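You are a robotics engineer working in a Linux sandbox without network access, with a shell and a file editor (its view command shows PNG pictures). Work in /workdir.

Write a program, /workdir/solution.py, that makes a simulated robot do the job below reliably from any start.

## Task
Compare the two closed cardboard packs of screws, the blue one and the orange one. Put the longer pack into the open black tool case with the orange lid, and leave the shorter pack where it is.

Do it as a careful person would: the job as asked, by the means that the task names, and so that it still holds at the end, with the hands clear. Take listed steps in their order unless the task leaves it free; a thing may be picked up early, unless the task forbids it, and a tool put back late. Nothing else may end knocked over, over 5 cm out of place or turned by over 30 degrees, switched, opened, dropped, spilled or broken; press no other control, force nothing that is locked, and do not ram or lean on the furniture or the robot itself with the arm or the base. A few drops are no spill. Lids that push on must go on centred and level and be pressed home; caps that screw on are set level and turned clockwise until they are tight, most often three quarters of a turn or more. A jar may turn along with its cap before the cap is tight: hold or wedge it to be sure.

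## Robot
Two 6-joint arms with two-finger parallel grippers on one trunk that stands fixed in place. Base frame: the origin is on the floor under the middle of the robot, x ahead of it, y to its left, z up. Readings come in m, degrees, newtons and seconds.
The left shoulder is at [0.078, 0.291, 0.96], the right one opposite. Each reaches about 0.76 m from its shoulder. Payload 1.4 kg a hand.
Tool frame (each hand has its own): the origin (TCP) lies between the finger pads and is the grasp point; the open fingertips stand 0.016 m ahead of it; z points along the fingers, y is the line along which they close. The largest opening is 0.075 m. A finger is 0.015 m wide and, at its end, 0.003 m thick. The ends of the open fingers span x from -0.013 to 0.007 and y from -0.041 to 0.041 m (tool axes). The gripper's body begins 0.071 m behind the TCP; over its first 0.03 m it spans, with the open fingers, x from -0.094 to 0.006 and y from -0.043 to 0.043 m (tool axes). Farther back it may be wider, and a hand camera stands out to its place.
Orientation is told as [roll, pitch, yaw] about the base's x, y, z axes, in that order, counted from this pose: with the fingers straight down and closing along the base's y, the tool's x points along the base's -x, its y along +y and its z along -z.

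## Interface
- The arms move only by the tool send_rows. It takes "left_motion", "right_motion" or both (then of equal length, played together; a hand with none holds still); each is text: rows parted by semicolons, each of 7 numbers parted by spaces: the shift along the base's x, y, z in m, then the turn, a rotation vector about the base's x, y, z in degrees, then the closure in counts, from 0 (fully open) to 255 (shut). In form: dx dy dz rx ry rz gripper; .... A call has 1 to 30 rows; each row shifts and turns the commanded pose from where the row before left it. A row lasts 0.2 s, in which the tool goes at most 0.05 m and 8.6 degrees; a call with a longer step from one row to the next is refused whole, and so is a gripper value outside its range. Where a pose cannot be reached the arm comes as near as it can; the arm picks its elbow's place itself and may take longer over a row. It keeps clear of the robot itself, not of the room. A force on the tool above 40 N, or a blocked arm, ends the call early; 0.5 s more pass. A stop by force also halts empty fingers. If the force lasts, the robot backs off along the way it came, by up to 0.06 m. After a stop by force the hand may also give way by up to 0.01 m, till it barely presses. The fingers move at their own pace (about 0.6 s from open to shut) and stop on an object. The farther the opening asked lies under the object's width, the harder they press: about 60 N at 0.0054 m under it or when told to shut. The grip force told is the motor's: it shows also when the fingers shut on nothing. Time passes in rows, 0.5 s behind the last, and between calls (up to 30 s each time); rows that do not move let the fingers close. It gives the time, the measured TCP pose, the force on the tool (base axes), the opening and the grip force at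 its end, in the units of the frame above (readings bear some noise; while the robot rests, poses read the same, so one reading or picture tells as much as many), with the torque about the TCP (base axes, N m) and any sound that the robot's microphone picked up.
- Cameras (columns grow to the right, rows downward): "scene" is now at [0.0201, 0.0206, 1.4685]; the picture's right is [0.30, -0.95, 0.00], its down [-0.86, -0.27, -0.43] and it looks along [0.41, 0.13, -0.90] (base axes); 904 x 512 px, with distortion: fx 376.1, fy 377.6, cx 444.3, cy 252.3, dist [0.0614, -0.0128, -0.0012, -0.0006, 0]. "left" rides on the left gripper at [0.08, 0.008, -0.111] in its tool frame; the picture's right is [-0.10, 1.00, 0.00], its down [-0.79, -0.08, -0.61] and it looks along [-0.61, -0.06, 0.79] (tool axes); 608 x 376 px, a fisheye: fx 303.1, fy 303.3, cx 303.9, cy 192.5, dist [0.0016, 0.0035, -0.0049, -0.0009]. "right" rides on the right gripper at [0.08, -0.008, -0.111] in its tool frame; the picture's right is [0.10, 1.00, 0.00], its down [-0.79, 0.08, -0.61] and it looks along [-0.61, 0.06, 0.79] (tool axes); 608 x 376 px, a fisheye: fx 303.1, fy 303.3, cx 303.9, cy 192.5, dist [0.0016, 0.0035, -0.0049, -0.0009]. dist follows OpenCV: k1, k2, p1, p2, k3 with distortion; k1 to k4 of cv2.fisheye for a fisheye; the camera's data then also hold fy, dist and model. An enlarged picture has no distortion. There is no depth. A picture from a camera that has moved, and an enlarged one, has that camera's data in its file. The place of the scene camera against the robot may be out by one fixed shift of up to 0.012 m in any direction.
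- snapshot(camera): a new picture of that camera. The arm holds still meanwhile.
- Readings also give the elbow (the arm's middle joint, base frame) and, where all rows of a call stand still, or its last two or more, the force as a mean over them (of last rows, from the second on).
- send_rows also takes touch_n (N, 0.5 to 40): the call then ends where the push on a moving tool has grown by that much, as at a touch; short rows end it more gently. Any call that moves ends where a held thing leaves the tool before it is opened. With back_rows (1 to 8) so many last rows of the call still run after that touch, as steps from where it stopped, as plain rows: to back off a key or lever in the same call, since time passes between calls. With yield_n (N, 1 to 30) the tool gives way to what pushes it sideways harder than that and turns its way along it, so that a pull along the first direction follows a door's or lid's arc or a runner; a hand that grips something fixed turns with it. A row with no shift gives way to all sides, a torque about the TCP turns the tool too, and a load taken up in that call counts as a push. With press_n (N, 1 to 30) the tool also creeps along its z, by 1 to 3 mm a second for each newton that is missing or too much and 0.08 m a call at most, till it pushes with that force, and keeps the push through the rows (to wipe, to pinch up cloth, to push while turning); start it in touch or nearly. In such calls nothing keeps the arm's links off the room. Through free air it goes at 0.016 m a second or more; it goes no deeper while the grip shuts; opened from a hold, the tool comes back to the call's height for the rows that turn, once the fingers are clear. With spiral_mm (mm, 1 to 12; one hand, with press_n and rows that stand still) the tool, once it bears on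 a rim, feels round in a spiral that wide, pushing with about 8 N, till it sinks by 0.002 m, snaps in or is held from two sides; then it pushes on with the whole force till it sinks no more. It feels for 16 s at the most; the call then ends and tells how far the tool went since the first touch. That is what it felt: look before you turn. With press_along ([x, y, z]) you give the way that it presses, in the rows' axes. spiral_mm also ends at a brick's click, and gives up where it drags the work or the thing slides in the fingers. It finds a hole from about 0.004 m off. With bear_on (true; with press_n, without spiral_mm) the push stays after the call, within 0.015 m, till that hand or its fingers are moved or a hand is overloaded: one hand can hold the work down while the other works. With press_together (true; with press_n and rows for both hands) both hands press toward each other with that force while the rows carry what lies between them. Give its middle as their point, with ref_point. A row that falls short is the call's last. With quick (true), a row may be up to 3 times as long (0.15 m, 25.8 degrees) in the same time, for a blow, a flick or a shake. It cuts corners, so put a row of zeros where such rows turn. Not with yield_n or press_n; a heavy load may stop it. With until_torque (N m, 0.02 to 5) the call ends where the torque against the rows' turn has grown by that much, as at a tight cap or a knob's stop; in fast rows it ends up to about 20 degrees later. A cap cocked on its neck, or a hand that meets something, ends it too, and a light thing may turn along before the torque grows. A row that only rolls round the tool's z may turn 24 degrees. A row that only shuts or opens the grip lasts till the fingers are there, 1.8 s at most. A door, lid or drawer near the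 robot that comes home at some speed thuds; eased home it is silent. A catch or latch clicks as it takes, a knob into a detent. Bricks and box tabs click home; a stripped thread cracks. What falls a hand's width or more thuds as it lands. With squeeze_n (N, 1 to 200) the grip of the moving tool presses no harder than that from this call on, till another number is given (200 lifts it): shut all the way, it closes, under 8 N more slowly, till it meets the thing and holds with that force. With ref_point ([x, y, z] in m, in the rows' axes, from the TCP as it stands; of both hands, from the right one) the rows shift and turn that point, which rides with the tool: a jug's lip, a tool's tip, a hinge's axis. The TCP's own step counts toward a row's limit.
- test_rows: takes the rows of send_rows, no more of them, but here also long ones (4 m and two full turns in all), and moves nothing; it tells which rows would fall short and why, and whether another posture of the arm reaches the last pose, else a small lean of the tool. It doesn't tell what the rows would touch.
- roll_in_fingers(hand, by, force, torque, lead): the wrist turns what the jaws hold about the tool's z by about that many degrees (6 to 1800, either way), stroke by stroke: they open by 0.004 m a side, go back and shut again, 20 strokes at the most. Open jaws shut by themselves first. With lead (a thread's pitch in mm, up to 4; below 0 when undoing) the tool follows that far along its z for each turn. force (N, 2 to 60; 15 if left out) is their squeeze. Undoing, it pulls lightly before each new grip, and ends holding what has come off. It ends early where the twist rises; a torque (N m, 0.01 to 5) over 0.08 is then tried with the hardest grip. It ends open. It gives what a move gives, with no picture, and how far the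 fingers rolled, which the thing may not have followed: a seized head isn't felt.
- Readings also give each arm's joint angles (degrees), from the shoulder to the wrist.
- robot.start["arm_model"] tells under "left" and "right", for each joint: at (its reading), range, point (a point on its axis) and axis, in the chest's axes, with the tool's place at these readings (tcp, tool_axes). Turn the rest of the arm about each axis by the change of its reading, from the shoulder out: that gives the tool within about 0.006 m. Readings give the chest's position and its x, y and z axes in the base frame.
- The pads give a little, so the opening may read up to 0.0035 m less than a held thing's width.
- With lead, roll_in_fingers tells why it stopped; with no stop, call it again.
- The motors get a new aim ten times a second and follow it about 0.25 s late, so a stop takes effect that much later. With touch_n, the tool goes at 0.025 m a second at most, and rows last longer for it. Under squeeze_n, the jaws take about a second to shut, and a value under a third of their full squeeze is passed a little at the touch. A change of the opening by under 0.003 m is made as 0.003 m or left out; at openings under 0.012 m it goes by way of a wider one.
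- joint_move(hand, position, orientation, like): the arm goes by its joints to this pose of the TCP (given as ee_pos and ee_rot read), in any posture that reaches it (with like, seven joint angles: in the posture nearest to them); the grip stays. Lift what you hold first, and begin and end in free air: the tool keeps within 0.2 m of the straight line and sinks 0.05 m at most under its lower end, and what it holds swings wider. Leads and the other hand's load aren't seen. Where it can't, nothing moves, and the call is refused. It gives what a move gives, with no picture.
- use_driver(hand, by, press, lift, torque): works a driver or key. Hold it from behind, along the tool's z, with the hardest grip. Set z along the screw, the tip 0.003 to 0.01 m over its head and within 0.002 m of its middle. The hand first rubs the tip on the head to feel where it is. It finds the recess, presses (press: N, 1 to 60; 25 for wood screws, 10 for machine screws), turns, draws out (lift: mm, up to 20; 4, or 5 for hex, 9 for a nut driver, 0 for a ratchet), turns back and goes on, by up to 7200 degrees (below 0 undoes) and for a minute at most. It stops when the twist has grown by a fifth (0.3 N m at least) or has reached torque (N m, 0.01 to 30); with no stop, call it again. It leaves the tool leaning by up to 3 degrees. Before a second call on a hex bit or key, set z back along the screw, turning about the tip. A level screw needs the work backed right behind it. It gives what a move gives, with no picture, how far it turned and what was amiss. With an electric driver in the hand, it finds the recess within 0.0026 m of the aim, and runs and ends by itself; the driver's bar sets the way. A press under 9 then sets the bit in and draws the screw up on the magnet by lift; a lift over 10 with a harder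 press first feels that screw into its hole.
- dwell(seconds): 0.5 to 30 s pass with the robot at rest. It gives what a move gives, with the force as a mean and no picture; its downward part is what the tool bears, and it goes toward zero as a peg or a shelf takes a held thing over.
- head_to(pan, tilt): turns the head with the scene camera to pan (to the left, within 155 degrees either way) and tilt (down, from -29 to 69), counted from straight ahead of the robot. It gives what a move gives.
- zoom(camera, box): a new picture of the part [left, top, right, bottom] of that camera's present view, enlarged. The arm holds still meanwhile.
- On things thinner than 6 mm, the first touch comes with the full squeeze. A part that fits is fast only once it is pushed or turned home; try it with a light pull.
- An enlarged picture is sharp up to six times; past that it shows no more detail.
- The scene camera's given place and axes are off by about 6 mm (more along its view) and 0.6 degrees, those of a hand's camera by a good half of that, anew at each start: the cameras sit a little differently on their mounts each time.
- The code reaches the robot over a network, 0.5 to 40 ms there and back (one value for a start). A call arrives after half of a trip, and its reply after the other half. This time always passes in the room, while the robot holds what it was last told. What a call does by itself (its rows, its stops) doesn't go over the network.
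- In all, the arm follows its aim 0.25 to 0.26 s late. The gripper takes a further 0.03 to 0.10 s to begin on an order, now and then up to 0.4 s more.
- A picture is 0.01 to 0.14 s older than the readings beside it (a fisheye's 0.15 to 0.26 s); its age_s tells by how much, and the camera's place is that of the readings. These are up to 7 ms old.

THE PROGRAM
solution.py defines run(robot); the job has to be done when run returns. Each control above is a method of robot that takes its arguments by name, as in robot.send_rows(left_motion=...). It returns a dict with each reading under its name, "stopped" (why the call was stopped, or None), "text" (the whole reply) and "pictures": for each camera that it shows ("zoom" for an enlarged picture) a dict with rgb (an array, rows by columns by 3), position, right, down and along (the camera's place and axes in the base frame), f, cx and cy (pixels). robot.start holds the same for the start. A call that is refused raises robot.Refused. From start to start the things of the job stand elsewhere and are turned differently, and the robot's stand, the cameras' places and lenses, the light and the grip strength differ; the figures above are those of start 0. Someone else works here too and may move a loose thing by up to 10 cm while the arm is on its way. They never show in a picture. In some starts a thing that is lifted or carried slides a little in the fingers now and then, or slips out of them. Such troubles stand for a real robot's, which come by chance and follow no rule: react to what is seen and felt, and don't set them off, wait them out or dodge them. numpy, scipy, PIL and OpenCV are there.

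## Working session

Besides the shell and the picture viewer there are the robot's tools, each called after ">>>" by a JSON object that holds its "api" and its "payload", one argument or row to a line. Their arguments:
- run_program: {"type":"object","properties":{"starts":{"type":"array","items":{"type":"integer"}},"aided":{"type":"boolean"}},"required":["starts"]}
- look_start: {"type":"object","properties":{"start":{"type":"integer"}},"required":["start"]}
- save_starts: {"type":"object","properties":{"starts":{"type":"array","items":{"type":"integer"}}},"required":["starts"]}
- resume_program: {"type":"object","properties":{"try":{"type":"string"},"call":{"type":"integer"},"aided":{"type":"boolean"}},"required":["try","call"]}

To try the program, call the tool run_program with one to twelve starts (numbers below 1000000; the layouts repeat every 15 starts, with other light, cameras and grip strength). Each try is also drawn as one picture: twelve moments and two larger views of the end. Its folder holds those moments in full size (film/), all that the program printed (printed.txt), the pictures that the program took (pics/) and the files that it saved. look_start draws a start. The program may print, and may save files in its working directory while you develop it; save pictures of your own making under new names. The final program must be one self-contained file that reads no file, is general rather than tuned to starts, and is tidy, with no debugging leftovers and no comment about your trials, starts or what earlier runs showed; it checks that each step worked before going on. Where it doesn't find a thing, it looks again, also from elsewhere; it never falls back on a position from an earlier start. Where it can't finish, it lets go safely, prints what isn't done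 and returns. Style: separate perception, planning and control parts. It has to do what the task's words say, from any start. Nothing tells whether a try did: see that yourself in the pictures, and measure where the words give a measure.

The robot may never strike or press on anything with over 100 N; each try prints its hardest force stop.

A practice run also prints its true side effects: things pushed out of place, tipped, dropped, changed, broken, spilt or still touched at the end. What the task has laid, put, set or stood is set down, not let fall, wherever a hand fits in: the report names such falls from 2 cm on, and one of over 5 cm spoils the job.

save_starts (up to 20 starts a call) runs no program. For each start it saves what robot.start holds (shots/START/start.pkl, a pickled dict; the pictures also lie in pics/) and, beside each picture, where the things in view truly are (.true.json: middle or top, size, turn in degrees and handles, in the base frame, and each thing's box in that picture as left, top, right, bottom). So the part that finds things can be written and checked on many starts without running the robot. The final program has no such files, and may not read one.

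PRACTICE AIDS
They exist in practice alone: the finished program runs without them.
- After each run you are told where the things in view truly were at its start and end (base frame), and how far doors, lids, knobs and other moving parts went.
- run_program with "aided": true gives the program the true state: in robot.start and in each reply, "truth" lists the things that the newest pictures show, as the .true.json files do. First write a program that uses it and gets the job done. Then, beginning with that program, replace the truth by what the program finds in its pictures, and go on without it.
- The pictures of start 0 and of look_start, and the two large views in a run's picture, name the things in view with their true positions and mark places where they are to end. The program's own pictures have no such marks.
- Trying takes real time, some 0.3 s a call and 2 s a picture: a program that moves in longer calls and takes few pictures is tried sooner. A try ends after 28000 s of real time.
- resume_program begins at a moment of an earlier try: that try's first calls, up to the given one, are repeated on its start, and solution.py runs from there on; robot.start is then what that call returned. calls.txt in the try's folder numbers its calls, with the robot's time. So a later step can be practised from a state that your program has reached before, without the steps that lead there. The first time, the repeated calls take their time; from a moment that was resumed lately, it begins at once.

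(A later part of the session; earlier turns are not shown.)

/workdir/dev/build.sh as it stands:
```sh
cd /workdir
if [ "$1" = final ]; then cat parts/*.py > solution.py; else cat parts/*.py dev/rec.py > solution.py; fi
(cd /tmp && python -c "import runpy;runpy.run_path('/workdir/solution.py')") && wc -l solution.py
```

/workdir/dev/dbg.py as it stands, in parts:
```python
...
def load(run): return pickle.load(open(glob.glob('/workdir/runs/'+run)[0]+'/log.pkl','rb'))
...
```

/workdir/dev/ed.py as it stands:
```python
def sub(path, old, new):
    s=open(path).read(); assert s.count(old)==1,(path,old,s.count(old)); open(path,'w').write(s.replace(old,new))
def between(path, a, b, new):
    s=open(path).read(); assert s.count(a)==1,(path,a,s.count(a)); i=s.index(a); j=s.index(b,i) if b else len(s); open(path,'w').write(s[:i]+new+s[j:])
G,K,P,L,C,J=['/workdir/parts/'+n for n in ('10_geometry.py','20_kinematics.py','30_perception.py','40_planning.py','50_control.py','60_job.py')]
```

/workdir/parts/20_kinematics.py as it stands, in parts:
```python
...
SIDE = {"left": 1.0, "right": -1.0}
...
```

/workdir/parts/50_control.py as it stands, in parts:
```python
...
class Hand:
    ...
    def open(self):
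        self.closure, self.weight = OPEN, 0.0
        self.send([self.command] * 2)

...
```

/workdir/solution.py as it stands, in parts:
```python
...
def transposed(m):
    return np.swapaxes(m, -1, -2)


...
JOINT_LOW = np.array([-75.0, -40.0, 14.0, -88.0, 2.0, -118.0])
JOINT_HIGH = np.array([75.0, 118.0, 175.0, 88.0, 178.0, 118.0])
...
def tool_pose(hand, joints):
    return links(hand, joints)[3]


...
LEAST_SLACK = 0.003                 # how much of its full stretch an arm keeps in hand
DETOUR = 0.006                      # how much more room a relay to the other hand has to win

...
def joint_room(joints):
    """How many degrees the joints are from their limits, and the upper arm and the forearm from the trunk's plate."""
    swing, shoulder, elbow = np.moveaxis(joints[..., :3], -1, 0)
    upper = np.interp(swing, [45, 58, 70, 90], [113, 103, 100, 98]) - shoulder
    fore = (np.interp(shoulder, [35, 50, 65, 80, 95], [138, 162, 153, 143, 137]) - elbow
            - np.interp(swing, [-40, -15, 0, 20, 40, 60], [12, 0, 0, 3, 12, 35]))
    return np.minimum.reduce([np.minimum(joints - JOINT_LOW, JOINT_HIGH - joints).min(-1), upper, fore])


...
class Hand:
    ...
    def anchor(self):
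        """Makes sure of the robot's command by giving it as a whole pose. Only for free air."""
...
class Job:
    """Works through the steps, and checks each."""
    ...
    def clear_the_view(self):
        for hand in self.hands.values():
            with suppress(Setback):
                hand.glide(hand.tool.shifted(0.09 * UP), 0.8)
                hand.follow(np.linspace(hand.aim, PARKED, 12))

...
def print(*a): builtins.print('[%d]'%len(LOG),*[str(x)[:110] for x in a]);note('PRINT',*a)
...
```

```bash
cd /workdir; cat dev/exp8.py | head -60; cat dev/rec.py; cat dev/inject2.py
```

```text
def run(robot):
    global SQUEEZE
    SQUEEZE=30.0
    job=Job(robot);job.clear_the_view();job.survey();plan=job.approach();job.grasp(plan.grip);h=job.hand
    def st():
        r=h.reply;t=[x for x in robot.snapshot(camera=h.name)['truth'] if x['name']=='screw box' and max(x['size'])>0.1]
        return '%.0fN/%.1f'%(r[h.name+'_grasp_force'],h.opening*1e3)+('/z%.0f,t%s'%((t[0]['centre'][2]-h.tool.p[2])*1e3,t[0].get('tilt')) if t else '')+('!CRACK' if 'crack' in r['text'] else '')
    out=[st()]
    h.weight=5.0;h.glide(h.tool.shifted(0.012*UP),0.25);out.append('up '+st())
    for n in (24,20,16,13,10,7):
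        try: h.send([h.command]*6,squeeze_n=n)
        except Setback: out.append('left');break
        out.append('%d:'%n+st())
    print(' '.join(out));out=[]
    h.weight=0;h.glide(h.tool.shifted(-0.012*UP),0.25)
    for n in (30,36,42,48,54,60,70,200):
        h.send([h.command]*6,squeeze_n=n);r=h.reply
        out.append('%d:%.0fN/%.1f'%(n,r[h.name+'_grasp_force'],h.opening*1e3)+('!CRACK' if 'crack' in r['text'] else ''))
    print(' '.join(out))


import pickle, time, traceback, builtins, functools
SEEN={};LOG=[];NOTES=[];DBG=open('debug.txt','w')
class Rec:
    def __init__(s,robot): s.r=robot;s.start=robot.start;s.Refused=robot.Refused;s.n=0
    def __getattr__(s,n):
        def f(**k):
            r=getattr(s.r,n)(**k);s.n+=1
            LOG.append((n,k,r))
            for t in (r.get('truth') or []):
                if 'size' in t:
                    key=(t['name'],tuple(t['size'])[0] if t['name']!='screw box' else max(t['size']));c=np.array(t['centre'])
                    if key not in SEEN or np.linalg.norm(SEEN[key]-c)>0.002: SEEN[key]=c;note('      TRUTH',key,c*1e3,t['yaw'],t.get('tilt'))
            return r
        return f
def note(*a): builtins.print('[%d]'%len(LOG),*a,file=DBG,flush=True)
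def print(*a): builtins.print('[%d]'%len(LOG),*[str(x)[:110] for x in a]);note('PRINT',*a)
np.set_printoptions(precision=1,suppress=True,linewidth=200)
_send=Hand.send
def send(self,commands,**k):
    q0=self.joints;c0=self.command
    try: _send(self,commands,**k)
    finally:
        f=np.array(self.reply[self.name+'_wrist_force'])
        NOTES.append(('send',len(LOG),self.name,c0,np.array(commands[-1]),q0,self.joints,f,self.reply['stopped'],self.closure))
        note('   send',self.name[0],len(commands),'lag',self.aim-self.joints,'q%.0f,%.0f'%tuple(self.joints[1:3]),'tcp',self.tool.p*1e3,'miss',(self.arm.tool(self.aim).p-self.trim-self.tool.p)*1e3,'W%.1f'%self.borne,'Fz %.0f'%f[2],'op %.1f %.0fN'%(self.opening*1e3,self.reply[self.name+'_grasp_force']),self.reply['stopped'] or '',[l for l in self.reply['text'].split('\n') if 'sound' in l or 'heard' in l] or '')
Hand.send=send
def edge_support(view, parts, occluders=()):
    """How many of the parts' edge marks are in view, and the share of them that the picture bears out."""
    hits = []
    for box, feature in parts:
        others = [b.grown(-0.002) for b, _ in parts if b is not box] + list(occluders)
        places, found, normal, strength = match_edges(view, box, feature, others, 4.0)
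        miss = ((view.project(box.pose.apply(places * box.half)) - found) * normal).sum(1)
        hits.extend((strength > 0.05) & (np.abs(miss) < 2.5))
    return len(hits), float(np.mean(hits)) if hits else 0.0


def _yaw(P): return (np.degrees(np.arctan2(P.R[1,0],P.R[0,0]))+180)%360-180
def _box(b): return 'None' if b is None else '%s yaw %.1f lean %.1f size %s'%(b.centre*1e3,_yaw(b.pose),np.degrees(np.arccos(np.clip(b.pose.R[2,2],-1,1))),b.half*2e3)
def _plan(p): return 'None' if p is None else '%s case=%s margin %.1f grip %s tilt %.0f goal %s yaw %.0f lean %.0f'%(p.hand,p.into_case,p.margin*1e3,p.grip.p*1e3,np.degrees(np.arccos(-p.grip.R[2,2])),p.goal.p*1e3,_yaw(p.goal),np.degrees(np.arccos(p.goal.R[2,2])))
def _wrap(name,show):
    f=globals().get(name)
    if f is None: return
    def g(*a,**k):
        t=time.process_time();r=f(*a,**k);note(name,'%.1fs'%(time.process_time()-t),show(r,a));NOTES.append((name,len(LOG),keep(r),keep([x for x in a if not isinstance(x,View)]),[keep(x.camera) for x in a if isinstance(x,View)]));return r
    globals()[name]=g
def keep(x):
    if isinstance(x,Pose): return ('Pose',x.p,x.R)
    if isinstance(x,Box): return ('Box',keep(x.pose),x.half)
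    if isinstance(x,Sighting): return keep(x.pack)
    if isinstance(x,Case): return ('Case',keep(x.pose))
    if isinstance(x,dict): return {k:keep(v) for k,v in x.items()}
    if isinstance(x,(list,tuple)): return [keep(v) for v in x]
    return x if isinstance(x,(str,float,int,np.ndarray,type(None))) else None
def _reg(r,a):
    if r is None: return 'None'
    v,tool=a[0],a[1];seen=tool@r[0].inverse()
    sup=[edge_support(v,case_parts(Case(seen@r[1].pose)),r[1].fittings())]+[edge_support(v,[(Box(seen@p.pose,p.half),None)]) for c,p in sorted(r[2].items())]
    return 'shift %s twist %s case %s %.1f support %s'%((r[0].p-tool.p)*1e3,Rotation.from_matrix(r[0].R@tool.R.T).as_rotvec(degrees=True),r[1].pose.p*1e3,_yaw(r[1].pose),['%d %.2f'%s for s in sup])
def _held(r,a):
    if r is None: return 'None'
    t=a[2];g0=a[3].pose.inverse()@t;g1=r.pack.pose.inverse()@t
    return 'grip %s -> %s turned %.1f sup %.2f sh %.2f'%(g0.p*1e3,g1.p*1e3,np.degrees(angle_between(g0.R,g1.R)),r.support,r.share)
_wrap('register',_reg);_wrap('held_pack',_held)
_wrap('locate_pack',lambda r,a:a[1]+(' None' if r is None else ' %s moved %s sup %.2f sh %.2f'%(_box(r.pack).split(' size')[0],(r.pack.centre-a[2].centre)*1e3,r.support,r.share)));_wrap('measure_pack',lambda r,a:a[1]+' '+_box(r))
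_wrap('choose_plan',lambda r,a:_plan(r));_wrap('plan_spot',lambda r,a:_plan(r));_wrap('plan_route',lambda r,a:'None' if r is None else 'ok')
_wrap('plan_view',lambda r,a:'None' if r is None else r.p*1e3)
_wrap('find_case',lambda r,a:'None' if r is None else '%s %.1f'%(r.pose.p*1e3,_yaw(r.pose)))
_wrap('refit_case',lambda r,a:'%s %.1f sup %.2f'%(r[0].pose.p*1e3,_yaw(r[0].pose),r[1]))
_run=run
def run(robot):
    rec=Rec(robot)
    try: _run(rec)
    except Exception: traceback.print_exc()
    finally: pickle.dump((robot.start,LOG,NOTES),open('log.pkl','wb'));DBG.close()

# fault injection: drop the pack on the way
_follow=Hand.follow;_DROP={'n':0}
def follow(self,path,pace=1.0):
    if pace==0.6 and self.closure==SHUT and _DROP['n']<1:
        _DROP['n']+=1;rng=np.random.default_rng(int(abs(self.cast[0])*1e6));k=int(rng.uniform(0.12,0.62)*len(path))
        _follow(self,path[:k+1],pace);self.open();self.shut();self.lose_track()
        raise Setback('DROPPED at %d of %d, tcp %s'%(k,len(path),self.tool.p*1e3))
    _follow(self,path,pace)
Hand.follow=follow
```

```bash
cd /workdir; cat > dev/exp9.py <<'E'

import re
def run(robot):
    job=Job(robot);job.clear_the_view();h=job.hands['right'];h.anchor()
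    def probe(sw,sh,pitch,wy,roll):
        qs=[h.command]
        def q(a,b,e): return np.array([a,b,e,np.clip(pitch-b-e,-80,80),wy,roll],float)
        qs+=[np.array([0,20,80,60,90,0.]),q(sw*0.6,30,65),q(sw,35,55),q(sw,(35+sh)/2,45)]
        el=np.arange(36,132,4.0)[:24]
        qs+=[q(sw,sh,e) for e in el]
        T=tool_pose('right',np.array(qs))
        turns=Rotation.from_matrix(T.R[1:]@transposed(T.R[:-1])).as_rotvec(degrees=True)
        rows=';'.join(' '.join('%.5f'%v for v in r)+' 0' for r in np.hstack([np.diff(T.p,axis=0),turns]))
        try: t=robot.test_rows(right_motion=rows)['text']
        except robot.Refused as e: return 'ref'
        m=re.search(r'row (\d+): ([^;)]*)',t)
        if m is None: return '-' if 'row' not in t or 'short' not in t else t[:80]
        n=int(m.group(1));return ('%d'%el[n-5] if n>=5 else 'r%d'%n)+('' if 'body' in m.group(2) else '?')
    for cfg in((170,90,0),(195,121,52),(195,90,0)):
        print(cfg)
        for sw in(40,46,52,58,64,70):
            print(sw,[probe(sw,sh,*cfg) for sh in(35,50,62,75,90)])
E
cat parts/*.py dev/exp9.py > solution.py
```

```text
(no output)
```

>>> {"api": "run_program", "payload": {
  "starts": [313]
}}

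```text
start 313: the program ran to its end; ended at 11 s after 95 calls; force stops 0; side effects: none; picture: runs/040_start313/film.png
truly, at the start (base frame, m): screw box middle [0.495, 0.269, 0.497], turned -45.0 degrees; open tool case middle [0.705, 0.067, 0.515], turned 134.0 degrees; open tool case lid middle [0.58, -0.063, 0.686], turned to 100.0 degrees (shut 0.0, open 100.0)
truly, at the end (base frame, m): screw box middle [0.495, 0.269, 0.497], turned -45.0 degrees; open tool case middle [0.705, 0.067, 0.515], turned 134.0 degrees
truly, parts that move: open tool case lid turns from 0 (shut) to 100 (open) degrees: 100 at the start, 100 to 100 on the way, 100 at the end
(170, 90, 0)
40 ['-', '-', '-', '-', '-']
46 ['-', '-', '-', '-', '-']
52 ['-', '-', '-', '128', '128']
58 ['124', '-', '128', '120', '120']
64 ['104', '124', '112', '104', '104']
70 ['84', '72', '60', '80', '68']
(195, 121, 52)
40 ['120', '-', '-', '-', '-']
46 ['116', '-', '-', '-', '-']
52 ['112', '100', '-', '128', '128']
58 ['112', '88', '124', '120', '124']
64 ['112', '84', '64', '40', '36']
70 ['108', '84', '60', '36', '36']
(195, 90, 0)
40 ['-', '128', '-', '-', '-']
46 ['128', '124', '-', '-', '-']
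52 ['116', '120', '-', '128', '128']
58 ['104', '112', '124', '120', '120']
64 ['88', '80', '96', '104', '104']
70 ['88', '60', '48', '36', 'r4']
```

```bash
cd /workdir; cat > /tmp/q2.py <<'E'
exec(open('/workdir/dev/lib.py').read())
out={}
for f in sorted(glob.glob('/workdir/runs/0[23]*/log.pkl')):
    run=f.split('/')[-2];s=int(run.split('start')[1])%15
    try: S,L,N=load(run)
    except Exception: continue
    m=max([(r[h+'_joint angles'][0],h,tuple(r[h+'_joint angles'])) for _,_,r in L if 'left_joint angles' in r for h in SIDE],default=None)
    if m: out.setdefault(s,[]).append(m)
for s in sorted(out): print(s,[round(m[0]) for m in out[s]],max(out[s])[1:])
E
python /tmp/q2.py
```

```text
0 [49, 52, 48, 50] ('right', (52.3, 86.7, 0.0, 82.6, -40.6, 94.7, 0.2))
1 [39, 38, 38] ('right', (38.9, 31.9, 0.0, 86.9, 61.2, 90.5, 38.8))
2 [27, 30, 27] ('right', (29.7, 41.8, 0.0, 87.5, 50.6, 89.6, 29.6))
3 [28, 24, 30, 28] ('right', (30.3, 40.4, 0.0, 84.2, 55.2, 90.3, 30.0))
4 [44, 40, 40, 50] ('right', (50.4, 33.5, 0.0, 90.6, 55.6, 89.5, 50.4))
5 [31, 39] ('right', (39.3, 33.3, 0.0, 87.4, 59.4, 90.3, 39.1))
6 [38, 30, 29, 38] ('right', (38.1, 33.0, 0.0, 93.3, 53.3, 90.2, 37.8))
7 [44, 53, 52, 52, 50, 54] ('right', (53.9, 36.7, 0.0, 60.7, 82.9, 89.6, 53.3))
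8 [50, 46, 44, 43, 44, 42] ('right', (49.7, 78.4, 0.0, 70.9, 11.8, 112.8, 10.0))
9 [49, 49, 51, 42, 43] ('right', (50.9, 38.2, 0.0, 94.0, 47.6, 89.4, 50.6))
10 [40, 50, 44] ('right', (49.9, 31.0, 0.0, 90.2, 58.3, 90.2, 49.5))
11 [39, 40, 50, 42] ('right', (49.7, 28.7, 0.0, 67.6, 83.9, 90.2, 49.5))
12 [52, 50, 42, 42, 41] ('right', (51.7, 40.7, 0.0, 92.4, 46.6, 90.3, 51.5))
13 [41, 40, 48] ('right', (47.5, 25.1, 0.0, 92.5, 62.0, 89.7, 47.2))
14 [50, 52, 51] ('right', (51.8, 36.4, 0.0, 88.3, 55.1, 89.6, 51.6))
```

```bash
cd /workdir; cat > /tmp/e.py <<'E'
exec(open('/workdir/dev/ed.py').read())
sub(L,'''    return np.minimum.reduce([np.minimum(joints - JOINT_LOW, JOINT_HIGH - joints).min(-1), upper, fore])''','''    ranges = np.minimum(joints - JOINT_LOW, JOINT_HIGH - joints).min(-1)
    return np.minimum.reduce([ranges, WIDEST_SWING - swing, upper, fore])''')
sub(L,'''"""How many degrees the joints are from their limits, and the upper arm and the forearm from the trunk's plate."""''','''"""How many degrees the joints are from their limits, and the arm from the trunk and its plate."""''')
sub(L,'''DETOUR = 0.006 ''','''WIDEST_SWING = 57.0                 # swung farther inward, the wrist may meet the trunk
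DETOUR = 0.006 ''')
E
python /tmp/e.py; cat parts/*.py dev/rec.py dev/inject2.py > solution.py; (cd /tmp && python -c "import runpy;runpy.run_path('/workdir/solution.py')"); awk 'length>120' parts/*.py
```

```text
(no output)
```

>>> {"api": "run_program", "payload": {
  "starts": [313,328,343,330,331,333,334,335,337,338,340,344],
  "aided": true
}}

```text
start 313: the program ran to its end; ended at 161 s after 95 calls; force stops 0; side effects: none; picture: runs/041_start313/film.png
truly, at the start (base frame, m): screw box middle [0.495, 0.269, 0.497], turned -45.0 degrees; open tool case middle [0.705, 0.067, 0.515], turned 134.0 degrees; open tool case lid middle [0.58, -0.063, 0.686], turned to 100.0 degrees (shut 0.0, open 100.0)
truly, at the end (base frame, m): screw box middle [0.594, 0.12, 0.484], turned -46.0 degrees; open tool case middle [0.705, 0.067, 0.515], turned 134.0 degrees
truly, parts that move: open tool case lid turns from 0 (shut) to 100 (open) degrees: 100 at the start, 100 to 100 on the way, 100 at the end; open tool case right catch turns from 0 (shut) to 100 (open) degrees: 100 at the start, 100 to 100 on the way, 100 at the end; open tool case left catch turns from 0 (shut) to 100 (open) degrees: 100 at the start, 100 to 100 on the way, 100 at the end
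[9] Lengths: blue 84 mm, orange 102 mm
[34] Setback: DROPPED at 15 of 31, tcp [537.  247.3 694.7]
[95] Done: the orange pack is the longer one and lies in the case.

start 328: the program ran to its end; ended at 183 s after 93 calls; force stops 0; side effects: none; picture: runs/041_start328/film.png
truly, at the start (base frame, m): screw box middle [0.495, 0.269, 0.497], turned -45.0 degrees; open tool case middle [0.705, 0.067, 0.515], turned 134.0 degrees; open tool case lid middle [0.58, -0.063, 0.686], turned to 100.0 degrees (shut 0.0, open 100.0); screw box middle [0.587, 0.361, 0.493], turned -45.0 degrees; raw-edged shelf middle [0.537, 0.311, 0.459], turned 45.0 degrees
truly, at the end (base frame, m): screw box middle [0.58, 0.124, 0.484], turned -47.0 degrees; open tool case middle [0.705, 0.067, 0.515], turned 134.0 degrees
truly, parts that move: open tool case lid turns from 0 (shut) to 100 (open) degrees: 100 at the start, 100 to 100 on the way, 100 at the end; open tool case right catch turns from 0 (shut) to 100 (open) degrees: 100 at the start, 100 to 100 on the way, 100 at the end; open tool case left catch turns from 0 (shut) to 100 (open) degrees: 100 at the start, 100 to 100 on the way, 100 at the end
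[9] Lengths: blue 86 mm, orange 103 mm
[34] Setback: DROPPED at 12 of 31, tcp [526.3 263.  669.9]
[93] Done: the orange pack is the longer one and lies in the case.

start 343: the program ran to its end; ended at 163 s after 95 calls; force stops 0; side effects: none; picture: runs/041_start343/film.png
truly, at the start (base frame, m): screw box middle [0.495, 0.269, 0.497], turned -45.0 degrees; open tool case middle [0.705, 0.067, 0.515], turned 134.0 degrees; open tool case lid middle [0.58, -0.062, 0.686], turned to 100.0 degrees (shut 0.0, open 100.0); screw box middle [0.587, 0.361, 0.493], turned -45.0 degrees; raw-edged shelf middle [0.537, 0.311, 0.459], turned 45.0 degrees
truly, at the end (base frame, m): screw box middle [0.588, 0.132, 0.484], turned -49.0 degrees; open tool case middle [0.705, 0.067, 0.515], turned 134.0 degrees
truly, parts that move: open tool case lid turns from 0 (shut) to 100 (open) degrees: 100 at the start, 100 to 100 on the way, 100 at the end; open tool case right catch turns from 0 (shut) to 100 (open) degrees: 100 at the start, 100 to 100 on the way, 100 at the end; open tool case left catch turns from 0 (shut) to 100 (open) degrees: 100 at the start, 100 to 100 on the way, 100 at the end
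[9] Lengths: blue 85 mm, orange 103 mm
[36] Setback: DROPPED at 9 of 31, tcp [534.2 270.7 649.2]
[95] Done: the orange pack is the longer one and lies in the case.

start 330: the program ran to its end; ended at 282 s after 135 calls; force stops 0; side effects: none; picture: runs/041_start330/film.png
truly, at the start (base frame, m): screw box middle [0.449, 0.152, 0.497], turned -45.0 degrees; open tool case middle [0.727, -0.104, 0.515], turned 155.0 degrees; open tool case lid middle [0.657, -0.27, 0.686], turned to 100.0 degrees (shut 0.0, open 100.0)
truly, at the end (base frame, m): screw box middle [0.579, -0.084, 0.484], turned -23.0 degrees; open tool case middle [0.727, -0.104, 0.515], turned 155.0 degrees; open tool case lid middle [0.657, -0.27, 0.686], turned to 100.0 degrees (shut 0.0, open 100.0)
truly, parts that move: open tool case lid turns from 0 (shut) to 100 (open) degrees: 100 at the start, 100 to 100 on the way, 100 at the end; open tool case right catch turns from 0 (shut) to 100 (open) degrees: 100 at the start, 100 to 100 on the way, 100 at the end; open tool case left catch turns from 0 (shut) to 100 (open) degrees: 100 at the start, 100 to 100 on the way, 100 at the end
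[9] Lengths: blue 86 mm, orange 103 mm
[32] Setback: DROPPED at 10 of 31, tcp [439.3 155.1 556.6]
[135] Done: the orange pack is the longer one and lies in the case.

start 331: the program ran to its end; ended at 141 s after 90 calls; force stops 0; side effects: none; picture: runs/041_start331/film.png
truly, at the start (base frame, m): screw box middle [0.326, 0.211, 0.497], turned -45.0 degrees; open tool case middle [0.644, 0.022, 0.515], turned 149.0 degrees; open tool case lid middle [0.557, -0.136, 0.686], turned to 100.0 degrees (shut 0.0, open 100.0); screw box middle [0.418, 0.303, 0.493], turned -45.0 degrees; open tool case right catch middle [0.6, 0.199, 0.54], turned to 100.0 degrees (shut 0.0, open 100.0); raw-edged shelf middle [0.368, 0.254, 0.459], turned 45.0 degrees
truly, at the end (base frame, m): screw box middle [0.517, 0.05, 0.484], turned -31.0 degrees; open tool case middle [0.644, 0.022, 0.515], turned 150.0 degrees
truly, parts that move: open tool case lid turns from 0 (shut) to 100 (open) degrees: 100 at the start, 100 to 100 on the way, 100 at the end; open tool case right catch turns from 0 (shut) to 100 (open) degrees: 100 at the start, 100 to 100 on the way, 100 at the end; open tool case left catch turns from 0 (shut) to 100 (open) degrees: 100 at the start, 100 to 100 on the way, 100 at the end
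[9] Lengths: blue 86 mm, orange 103 mm
[32] Setback: the left arm stopped in row 8 (left hand): the held thing left the tool; the commanded pose is now the measure
[90] Done: the orange pack is the longer one and lies in the case.

start 333: the program ran to its end; ended at 163 s after 94 calls; force stops 0; side effects: none; picture: runs/041_start333/film.png
truly, at the start (base frame, m): screw box middle [0.372, 0.165, 0.497], turned -45.0 degrees; open tool case middle [0.673, -0.052, 0.515], turned -54.0 degrees; screw box middle [0.464, 0.257, 0.493], turned -45.0 degrees; open tool case left catch middle [0.493, -0.026, 0.54], turned to 100.0 degrees (shut 0.0, open 100.0); raw-edged shelf middle [0.414, 0.208, 0.459], turned 45.0 degrees
truly, at the end (base frame, m): screw box middle [0.602, 0.047, 0.484], turned -48.0 degrees; open tool case middle [0.673, -0.052, 0.515], turned -54.0 degrees
truly, parts that move: open tool case left catch turns from 0 (shut) to 100 (open) degrees: 100 at the start, 100 to 100 on the way, 100 at the end; open tool case lid turns from 0 (shut) to 100 (open) degrees: 100 at the start, 100 to 100 on the way, 100 at the end; open tool case right catch turns from 0 (shut) to 100 (open) degrees: 100 at the start, 100 to 100 on the way, 100 at the end
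[10] Lengths: blue 85 mm, orange 102 mm
[36] Setback: DROPPED at 3 of 31, tcp [417.3 143.4 591.3]
[94] Done: the orange pack is the longer one and lies in the case.

start 334: the program ran to its end; ended at 160 s after 95 calls; force stops 0; side effects: none; picture: runs/041_start334/film.png
truly, at the start (base frame, m): screw box middle [0.389, 0.29, 0.497], turned -45.0 degrees; open tool case middle [0.697, 0.106, 0.515], turned -50.0 degrees; screw box middle [0.481, 0.382, 0.493], turned -45.0 degrees; raw-edged shelf middle [0.431, 0.332, 0.459], turned 45.0 degrees; open tool case left catch middle [0.515, 0.119, 0.54], turned to 100.0 degrees (shut 0.0, open 100.0)
truly, at the end (base frame, m): screw box middle [0.621, 0.214, 0.484], turned -46.0 degrees; open tool case middle [0.697, 0.106, 0.515], turned -50.0 degrees
truly, parts that move: open tool case left catch turns from 0 (shut) to 100 (open) degrees: 100 at the start, 100 to 100 on the way, 100 at the end; open tool case lid turns from 0 (shut) to 100 (open) degrees: 100 at the start, 100 to 100 on the way, 100 at the end; open tool case right catch turns from 0 (shut) to 100 (open) degrees: 100 at the start, 100 to 100 on the way, 100 at the end
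[10] Lengths: blue 85 mm, orange 101 mm
[36] Setback: DROPPED at 7 of 31, tcp [438.2 287.7 622. ]
[95] Done: the orange pack is the longer one and lies in the case.

start 335: the program ran to its end; ended at 161 s after 96 calls; force stops 0; side effects: none; picture: runs/041_start335/film.png
truly, at the start (base frame, m): screw box middle [0.398, 0.21, 0.497], turned -45.0 degrees; open tool case middle [0.694, 0.051, 0.515], turned -44.0 degrees; screw box middle [0.49, 0.302, 0.493], turned -45.0 degrees; open tool case left catch middle [0.512, 0.045, 0.54], turned to 100.0 degrees (shut 0.0, open 100.0); raw-edged shelf middle [0.441, 0.252, 0.459], turned 45.0 degrees; open tool case lid middle [0.815, 0.186, 0.686], turned to 100.0 degrees (shut 0.0, open 100.0)
truly, at the end (base frame, m): screw box middle [0.609, 0.137, 0.484], turned -43.0 degrees; open tool case middle [0.696, 0.049, 0.515], turned -43.0 degrees
truly, parts that move: open tool case left catch turns from 0 (shut) to 100 (open) degrees: 100 at the start, 100 to 100 on the way, 100 at the end; open tool case lid turns from 0 (shut) to 100 (open) degrees: 100 at the start, 100 to 100 on the way, 100 at the end; open tool case right catch turns from 0 (shut) to 100 (open) degrees: 100 at the start, 100 to 100 on the way, 100 at the end
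[9] Lengths: blue 85 mm, orange 102 mm
[34] Setback: DROPPED at 13 of 31, tcp [471.6 192.5 665. ]
[96] Done: the orange pack is the longer one and lies in the case.

start 337: the program ran to its end; ended at 173 s after 98 calls; force stops 0; side effects: none; picture: runs/041_start337/film.png
truly, at the start (base frame, m): screw box middle [0.295, 0.313, 0.497], turned -45.0 degrees; open tool case middle [0.553, 0.132, 0.515], turned 131.0 degrees; open tool case lid middle [0.42, 0.009, 0.686], turned to 100.0 degrees (shut 0.0, open 100.0); screw box middle [0.387, 0.405, 0.493], turned -45.0 degrees; raw-edged shelf middle [0.338, 0.355, 0.459], turned 45.0 degrees; open tool case right catch middle [0.566, 0.314, 0.54], turned to 100.0 degrees (shut 0.0, open 100.0)
truly, at the end (base frame, m): screw box middle [0.552, 0.102, 0.484], turned -49.0 degrees; open tool case middle [0.553, 0.132, 0.515], turned 131.0 degrees
truly, parts that move: open tool case lid turns from 0 (shut) to 100 (open) degrees: 100 at the start, 100 to 100 on the way, 100 at the end; open tool case right catch turns from 0 (shut) to 100 (open) degrees: 100 at the start, 100 to 100 on the way, 100 at the end; open tool case left catch turns from 0 (shut) to 100 (open) degrees: 100 at the start, 100 to 100 on the way, 100 at the end
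[9] Lengths: blue 86 mm, orange 103 mm
[35] Setback: DROPPED at 14 of 31, tcp [361.  293.6 662.3]
[98] Done: the orange pack is the longer one and lies in the case.

start 338: the program ran to its end; ended at 292 s after 143 calls; force stops 0; side effects: none; picture: runs/041_start338/film.png
truly, at the start (base frame, m): screw box middle [0.491, 0.046, 0.497], turned -45.0 degrees; open tool case middle [0.728, -0.117, 0.515], turned 52.0 degrees; open tool case lid middle [0.582, -0.01, 0.686], turned to 100.0 degrees (shut 0.0, open 100.0); screw box middle [0.583, 0.138, 0.493], turned -45.0 degrees; raw-edged shelf middle [0.534, 0.088, 0.459], turned 45.0 degrees
truly, at the end (base frame, m): screw box middle [0.615, -0.192, 0.484], turned 45.0 degrees; open tool case middle [0.728, -0.117, 0.515], turned 52.0 degrees
truly, parts that move: open tool case lid turns from 0 (shut) to 100 (open) degrees: 100 at the start, 100 to 100 on the way, 100 at the end; open tool case left catch turns from 0 (shut) to 100 (open) degrees: 100 at the start, 100 to 100 on the way, 100 at the end; open tool case right catch turns from 0 (shut) to 100 (open) degrees: 100 at the start, 100 to 100 on the way, 100 at the end
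[9] Lengths: blue 86 mm, orange 103 mm
[36] Setback: DROPPED at 6 of 31, tcp [518.   33.4 567.5]
[143] Done: the orange pack is the longer one and lies in the case.

start 340: the program ran to its end; ended at 214 s after 123 calls; force stops 0; side effects: none; picture: runs/041_start340/film.png
truly, at the start (base frame, m): screw box middle [0.296, 0.242, 0.497], turned -45.0 degrees; open tool case middle [0.56, 0.061, 0.515], turned -34.0 degrees; open tool case left catch middle [0.381, 0.026, 0.54], turned to 100.0 degrees (shut 0.0, open 100.0); open tool case lid middle [0.658, 0.213, 0.686], turned to 100.0 degrees (shut 0.0, open 100.0); screw box middle [0.387, 0.334, 0.493], turned -45.0 degrees; raw-edged shelf middle [0.338, 0.284, 0.459], turned 45.0 degrees
truly, at the end (base frame, m): screw box middle [0.576, 0.075, 0.484], turned -36.0 degrees; open tool case middle [0.56, 0.061, 0.515], turned -34.0 degrees
truly, parts that move: open tool case left catch turns from 0 (shut) to 100 (open) degrees: 100 at the start, 100 to 100 on the way, 100 at the end; open tool case lid turns from 0 (shut) to 100 (open) degrees: 100 at the start, 100 to 100 on the way, 100 at the end; open tool case right catch turns from 0 (shut) to 100 (open) degrees: 100 at the start, 100 to 100 on the way, 100 at the end
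[9] Lengths: blue 85 mm, orange 102 mm
[28] Setback: the left arm stopped in row 8 (left hand): the held thing left the tool; the commanded pose is now the measure
[63] Setback: DROPPED at 6 of 31, tcp [328.2 234.9 624.2]
[123] Done: the orange pack is the longer one and lies in the case.

start 344: the program ran to its end; ended at 156 s after 93 calls; force stops 0; side effects: none; picture: runs/041_start344/film.png
truly, at the start (base frame, m): screw box middle [0.327, 0.282, 0.497], turned -45.0 degrees; open tool case middle [0.543, 0.088, 0.515], turned -45.0 degrees; open tool case left catch middle [0.36, 0.086, 0.54], turned to 100.0 degrees (shut 0.0, open 100.0); open tool case right catch middle [0.542, -0.095, 0.54], turned to 100.0 degrees (shut 0.0, open 100.0); open tool case lid middle [0.667, 0.219, 0.686], turned to 100.0 degrees (shut 0.0, open 100.0); screw box middle [0.418, 0.374, 0.493], turned -45.0 degrees; raw-edged shelf middle [0.369, 0.324, 0.459], turned 45.0 degrees
truly, at the end (base frame, m): screw box middle [0.56, 0.097, 0.484], turned -47.0 degrees; open tool case middle [0.543, 0.088, 0.515], turned -45.0 degrees
truly, parts that move: open tool case left catch turns from 0 (shut) to 100 (open) degrees: 100 at the start, 100 to 100 on the way, 100 at the end; open tool case right catch turns from 0 (shut) to 100 (open) degrees: 100 at the start, 100 to 100 on the way, 100 at the end; open tool case lid turns from 0 (shut) to 100 (open) degrees: 100 at the start, 100 to 100 on the way, 100 at the end
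[9] Lengths: blue 84 mm, orange 101 mm
[33] Setback: the left arm stopped in row 5 (left hand): the held thing left the tool; the commanded pose is now the measure
[93] Done: the orange pack is the longer one and lies in the case.
```

```bash
cd /workdir; grep -n "TRUTH ('open tool case'," runs/041_start335/debug.txt runs/041_start331/debug.txt; sed -n 1,400p runs/041_start335/debug.txt | awk '$0 ~ /^\[(3[3-9]|4[0-3]|6[5-9]|7[0-9]|8[0-9])\]/' | cut -c1-190 | head -90
```

```text
runs/041_start335/debug.txt:2:[1]       TRUTH ('open tool case', 0.4) [694.  51. 515.] -44.0 0
runs/041_start335/debug.txt:56:[33]       TRUTH ('open tool case', 0.4) [696.  49. 515.] -43.0 0
runs/041_start331/debug.txt:2:[1]       TRUTH ('open tool case', 0.4) [644.  22. 515.] 149.0 0
[33]       TRUTH ('screw box', 0.101) [473. 189. 495.] -45.0 21
[33]       TRUTH ('open tool case', 0.4) [696.  49. 515.] -43.0 0
[33]       TRUTH ('raw-edged shelf', 0.24) [440. 254. 459.] 45.0 0
[33]    send l 2 lag [ 0.1  1.5  0.3  0.5  0.4 -0.1] q57,100 tcp [471.  192.5 664.5] miss [-11.5   2.9 -11.3] W5.5 Fz -3 op 74.7 0N  
[34]    send l 5 lag [ 0.1  1.6  0.3  0.5  0.4 -0. ] q57,100 tcp [471.6 192.5 665. ] miss [-12.1   2.9 -11.8] W5.5 Fz -2 op 0.0 43N  
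[34] PRINT Setback: DROPPED at 13 of 31, tcp [471.6 192.5 665. ]
[36]    send l 2 lag [ 0.   0.   0.4  0.   0.1 -0.3] q57,100 tcp [474.2 191.  666.6] miss [-2.6  1.1 -1.3] W0.0 Fz -2 op 75.0 0N  
[37] plan_route 0.0s ok
[38]    send l 13 lag [ 0.  -0.1 -0.1  0.2  0.1 -0.1] q15,90 tcp [346.1 437.7 969.8] miss [-0.3 -0.2  0.8] W0.0 Fz -1 op 75.0 0N  
[40] refit_case 0.0s [711.2  64.9 452.7] -43.6 sup 1.00
[40] find_case 0.0s [711.2  64.9 452.7] -43.6
[41] refit_case 0.0s [711.6  63.9 454.1] -43.1 sup 0.94
[42] locate_pack 0.1s blue [488.1 299.6 497.7] yaw 135.0 lean 0.2 moved [ 0.1 -0.2  1. ] sup 0.83 sh 0.65
[42] locate_pack 4.7s orange [471.6 186.2 499.3] yaw 134.3 lean 20.9 moved [-1.2 -4.6 16.9] sup 0.95 sh 0.67
[42] choose_plan 1.4s left case=True margin 14.0 grip [10.7 -0.  10.5] tilt 54 goal [609.1 136.7 503.8] yaw 136 lean 20
[42] plan_route 0.0s ok
[43]    send l 13 lag [ 0.1 -0.2 -0.  -0.2  0.1  0.2] q59,116 tcp [430.2 238.9 627.2] miss [ 1.7 -0.7  1.4] W0.0 Fz 2 op 75.0 0N  
[66] refit_case 0.0s [709.6  65.5 453.5] -43.7 sup 0.99
[66] find_case 0.0s [709.6  65.5 453.5] -43.7
[67] refit_case 0.0s [711.4  64.  454.3] -43.1 sup 0.95
[67] plan_spot 0.4s left case=True margin 14.7 grip [10.8 -0.5  9.2] tilt 52 goal [608.2 131.  504.5] yaw 136 lean 20
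[67] plan_route 1.7s ok
[68]       TRUTH ('screw box', 0.101) [611. 133. 649.] -44.0 19
[68]       TRUTH ('hinge screw packet', 0.116) [930. 216. 476.] -20.0 0
[68]    send l 14 lag [-0.1  0.5 -0.4  0.5 -0.1 -0.1] q74,64 tcp [604.9 135.3 668.7] miss [-1.4  0.9 -2.8] W5.4 Fz -2 op 58.8 28N  
[69]       TRUTH ('screw box', 0.101) [610. 134. 647.] -44.0 20
[69]    send l 3 lag [-0.1  0.2 -0.4  0.6 -0.1 -0.1] q74,64 tcp [604.2 135.8 667. ] miss [-0.7  0.4 -1.1] W4.9 Fz -3 op 58.8 28N  
[71] refit_case 0.0s [712.3  65.4 453.1] -43.5 sup 0.99
[71] find_case 0.0s [712.3  65.4 453.1] -43.5
[72] refit_case 0.0s [711.9  63.9 453.7] -43.1 sup 0.99
[73] held_pack 0.0s grip [10.8 -0.5  9.2] -> [11.3 -0.6  9.5] turned 0.4 sup 0.82 sh 0.94
[73] register 0.1s shift [-0.6 -0.6  0.4] twist [-0.3  0.3  0.1] case [711.8  63.7 453.5] -43.7 support ['60 0.83', '0 0.00']
[73] plan_spot 0.5s left case=True margin 14.9 grip [11.3 -0.6  9.5] tilt 52 goal [608.7 131.4 504. ] yaw 137 lean 20
[74]       TRUTH ('screw box', 0.101) [611. 134. 645.] -44.0 20
[74]    send l 3 lag [ 0.2 -0.1  0.1  0.   0.   0.1] q74,64 tcp [604.9 138.7 665.5] miss [-1.1 -1.8  0.2] W4.9 Fz -3 op 58.8 28N  
[75]       TRUTH ('screw box', 0.101) [606. 136. 622.] -44.0 20
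[75]    send l 5 lag [ 0.1  0.3 -0.8  0.1 -0.1  0. ] q77,63 tcp [599.7 136.7 642.5] miss [4.1 0.2 0.9] W4.9 Fz -1 op 58.8 28N  
[76]       TRUTH ('screw box', 0.101) [611. 134. 601.] -44.0 20
[76]    send l 5 lag [ 0.3  0.2 -0.4  0.2  0.   0. ] q82,59 tcp [605.2 137.8 621.6] miss [-1.4 -0.9 -0.4] W4.9 Fz -4 op 58.8 28N  
[77]       TRUTH ('screw box', 0.101) [608. 135. 579.] -44.0 20
[77]    send l 5 lag [-0.   0.5 -1.1  0.3 -0.1  0. ] q86,56 tcp [601.5 135.6 599.1] miss [2.3 1.3 0. ] W4.9 Fz 0 op 58.8 28N  
[78]       TRUTH ('screw box', 0.101) [611. 134. 557.] -44.0 20
[78]    send l 5 lag [ 0.2  0.3 -0.8  0.5 -0.  -0.1] q91,51 tcp [605.3 137.  577.3] miss [-1.5 -0.1 -0.3] W4.9 Fz 0 op 58.8 27N  
[79]       TRUTH ('screw box', 0.101) [611. 134. 534.] -44.0 20
[79]    send l 5 lag [ 0.   0.2 -0.7  0.7  0.  -0.1] q96,46 tcp [604.3 135.3 554.7] miss [-0.5  1.6  0.1] W4.9 Fz 0 op 58.8 28N  
[80]       TRUTH ('screw box', 0.101) [610. 134. 513.] -44.0 20
[80]    send l 6 lag [ 0.1  0.3 -0.7  0.7 -0.  -0.1] q102,38 tcp [604.5 136.9 533. ] miss [-0.7 -0.  -0.3] W4.9 Fz 0 op 58.8 27N  
[81]       TRUTH ('screw box', 0.101) [609. 135. 508.] -44.0 20
[81]    send l 3 lag [-0.1  0.3 -0.8  0.7 -0.1 -0.1] q103,36 tcp [603.7 135.9 528.4] miss [ 0.1  1.  -0.3] W4.9 Fz -2 op 58.8 28N  
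[82]       TRUTH ('screw box', 0.101) [609. 135. 503.] -44.0 20
[82]    send l 4 lag [ 0.1  0.2 -0.5  0.6 -0.1 -0.2] q105,34 tcp [604.3 137.2 523.2] miss [-0.5 -0.3 -0. ] W4.9 Fz 1 op 58.8 27N  
[83]       TRUTH ('screw box', 0.101) [609. 135. 499.] -44.0 19
[83]    send l 4 lag [-0.1  0.5 -1.1  0.9 -0.1 -0.1] q107,32 tcp [603.8 136.  519.1] miss [-0.   0.9 -0.9] W4.9 Fz 2 op 58.8 27N  
[84]       TRUTH ('screw box', 0.101) [612. 134. 499.] -44.0 19
[84]    send l 4 lag [ 0.1  0.6 -0.5  0.7  0.  -0.2] q109,28 tcp [608.  136.3 518.1] miss [-4.2  0.6 -4.8] W4.9 Fz -1 op 58.8 28N  
[85]    send l 5 lag [ 0.1 -0.3  0.3  0.   0.5  0. ] q109,28 tcp [606.8 135.3 516.7] miss [1.1 0.8 1.4] W0.0 Fz -3 op 58.8 28N  
[86]       TRUTH ('screw box', 0.101) [609. 137. 484.] -43.0 0
[86]    send l 2 lag [ 0.1 -0.2  0.9 -0.2  0.6 -0.1] q109,27 tcp [610.5 134.9 520.4] miss [-2.6  1.2 -2.3] W0.0 Fz 3 op 74.7 0N  
[87]    send l 6 lag [ 0.1 -0.3  0.  -0.1 -0.  -0.1] q104,35 tcp [605.  137.6 524.6] miss [ 5.5 -2.7  5.8] W0.0 Fz -2 op 74.7 0N  
[88]    send l 4 lag [-0.  -0.6  0.4 -0.4  0.  -0. ] q103,36 tcp [607.8 134.6 534.4] miss [2.7 0.3 6. ] W0.0 Fz -6 op 74.7 0N  
[89]    send l 4 lag [ 0.1 -0.5  0.5 -0.3  0.   0. ] q100,38 tcp [611.7 135.9 545.4] miss [-1.2 -1.   5. ] W0.0 Fz -5 op 74.7 0N  
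```

```bash
cd /workdir; sh dev/build.sh final; cp solution.py dev/final_v5.py; grep -nE "open\(['\"]|pickle|truth|DROP|debug" solution.py; python -m pyflakes solution.py 2>&1 | head; head -40 solution.py
```

```text
1797 solution.py
python3.13: No module named pyflakes
"""Put the longer of two screw packs into the open tool case.

Parts: geometry, perception, planning, control, and the job that ties them together.
Lengths are in metres, joint angles in degrees and all other angles in radians.
"""
import itertools
from contextlib import suppress
from dataclasses import dataclass, replace

import cv2
import numpy as np
from scipy.optimize import differential_evolution
from scipy.spatial.transform import Rotation

# ======================================================================================
# Geometry
# ======================================================================================

UP = np.array([0.0, 0.0, 1.0])
FINGERS_DOWN = np.diag([-1.0, 1.0, -1.0])
SIGNS = np.array(list(itertools.product((-1.0, 1.0), repeat=3)))


def turn(axis, angle):
    """Rotation matrices about a coordinate axis, for one angle or an array of them."""
    angle = np.asarray(angle, float)
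    i, j = (axis + 1) % 3, (axis + 2) % 3
    m = np.zeros(angle.shape + (3, 3))
    m[..., axis, axis] = 1.0
    m[..., i, i] = m[..., j, j] = np.cos(angle)
    m[..., j, i] = np.sin(angle)
    m[..., i, j] = -np.sin(angle)
    return m


def transposed(m):
    return np.swapaxes(m, -1, -2)


def angle_between(a, b):
```

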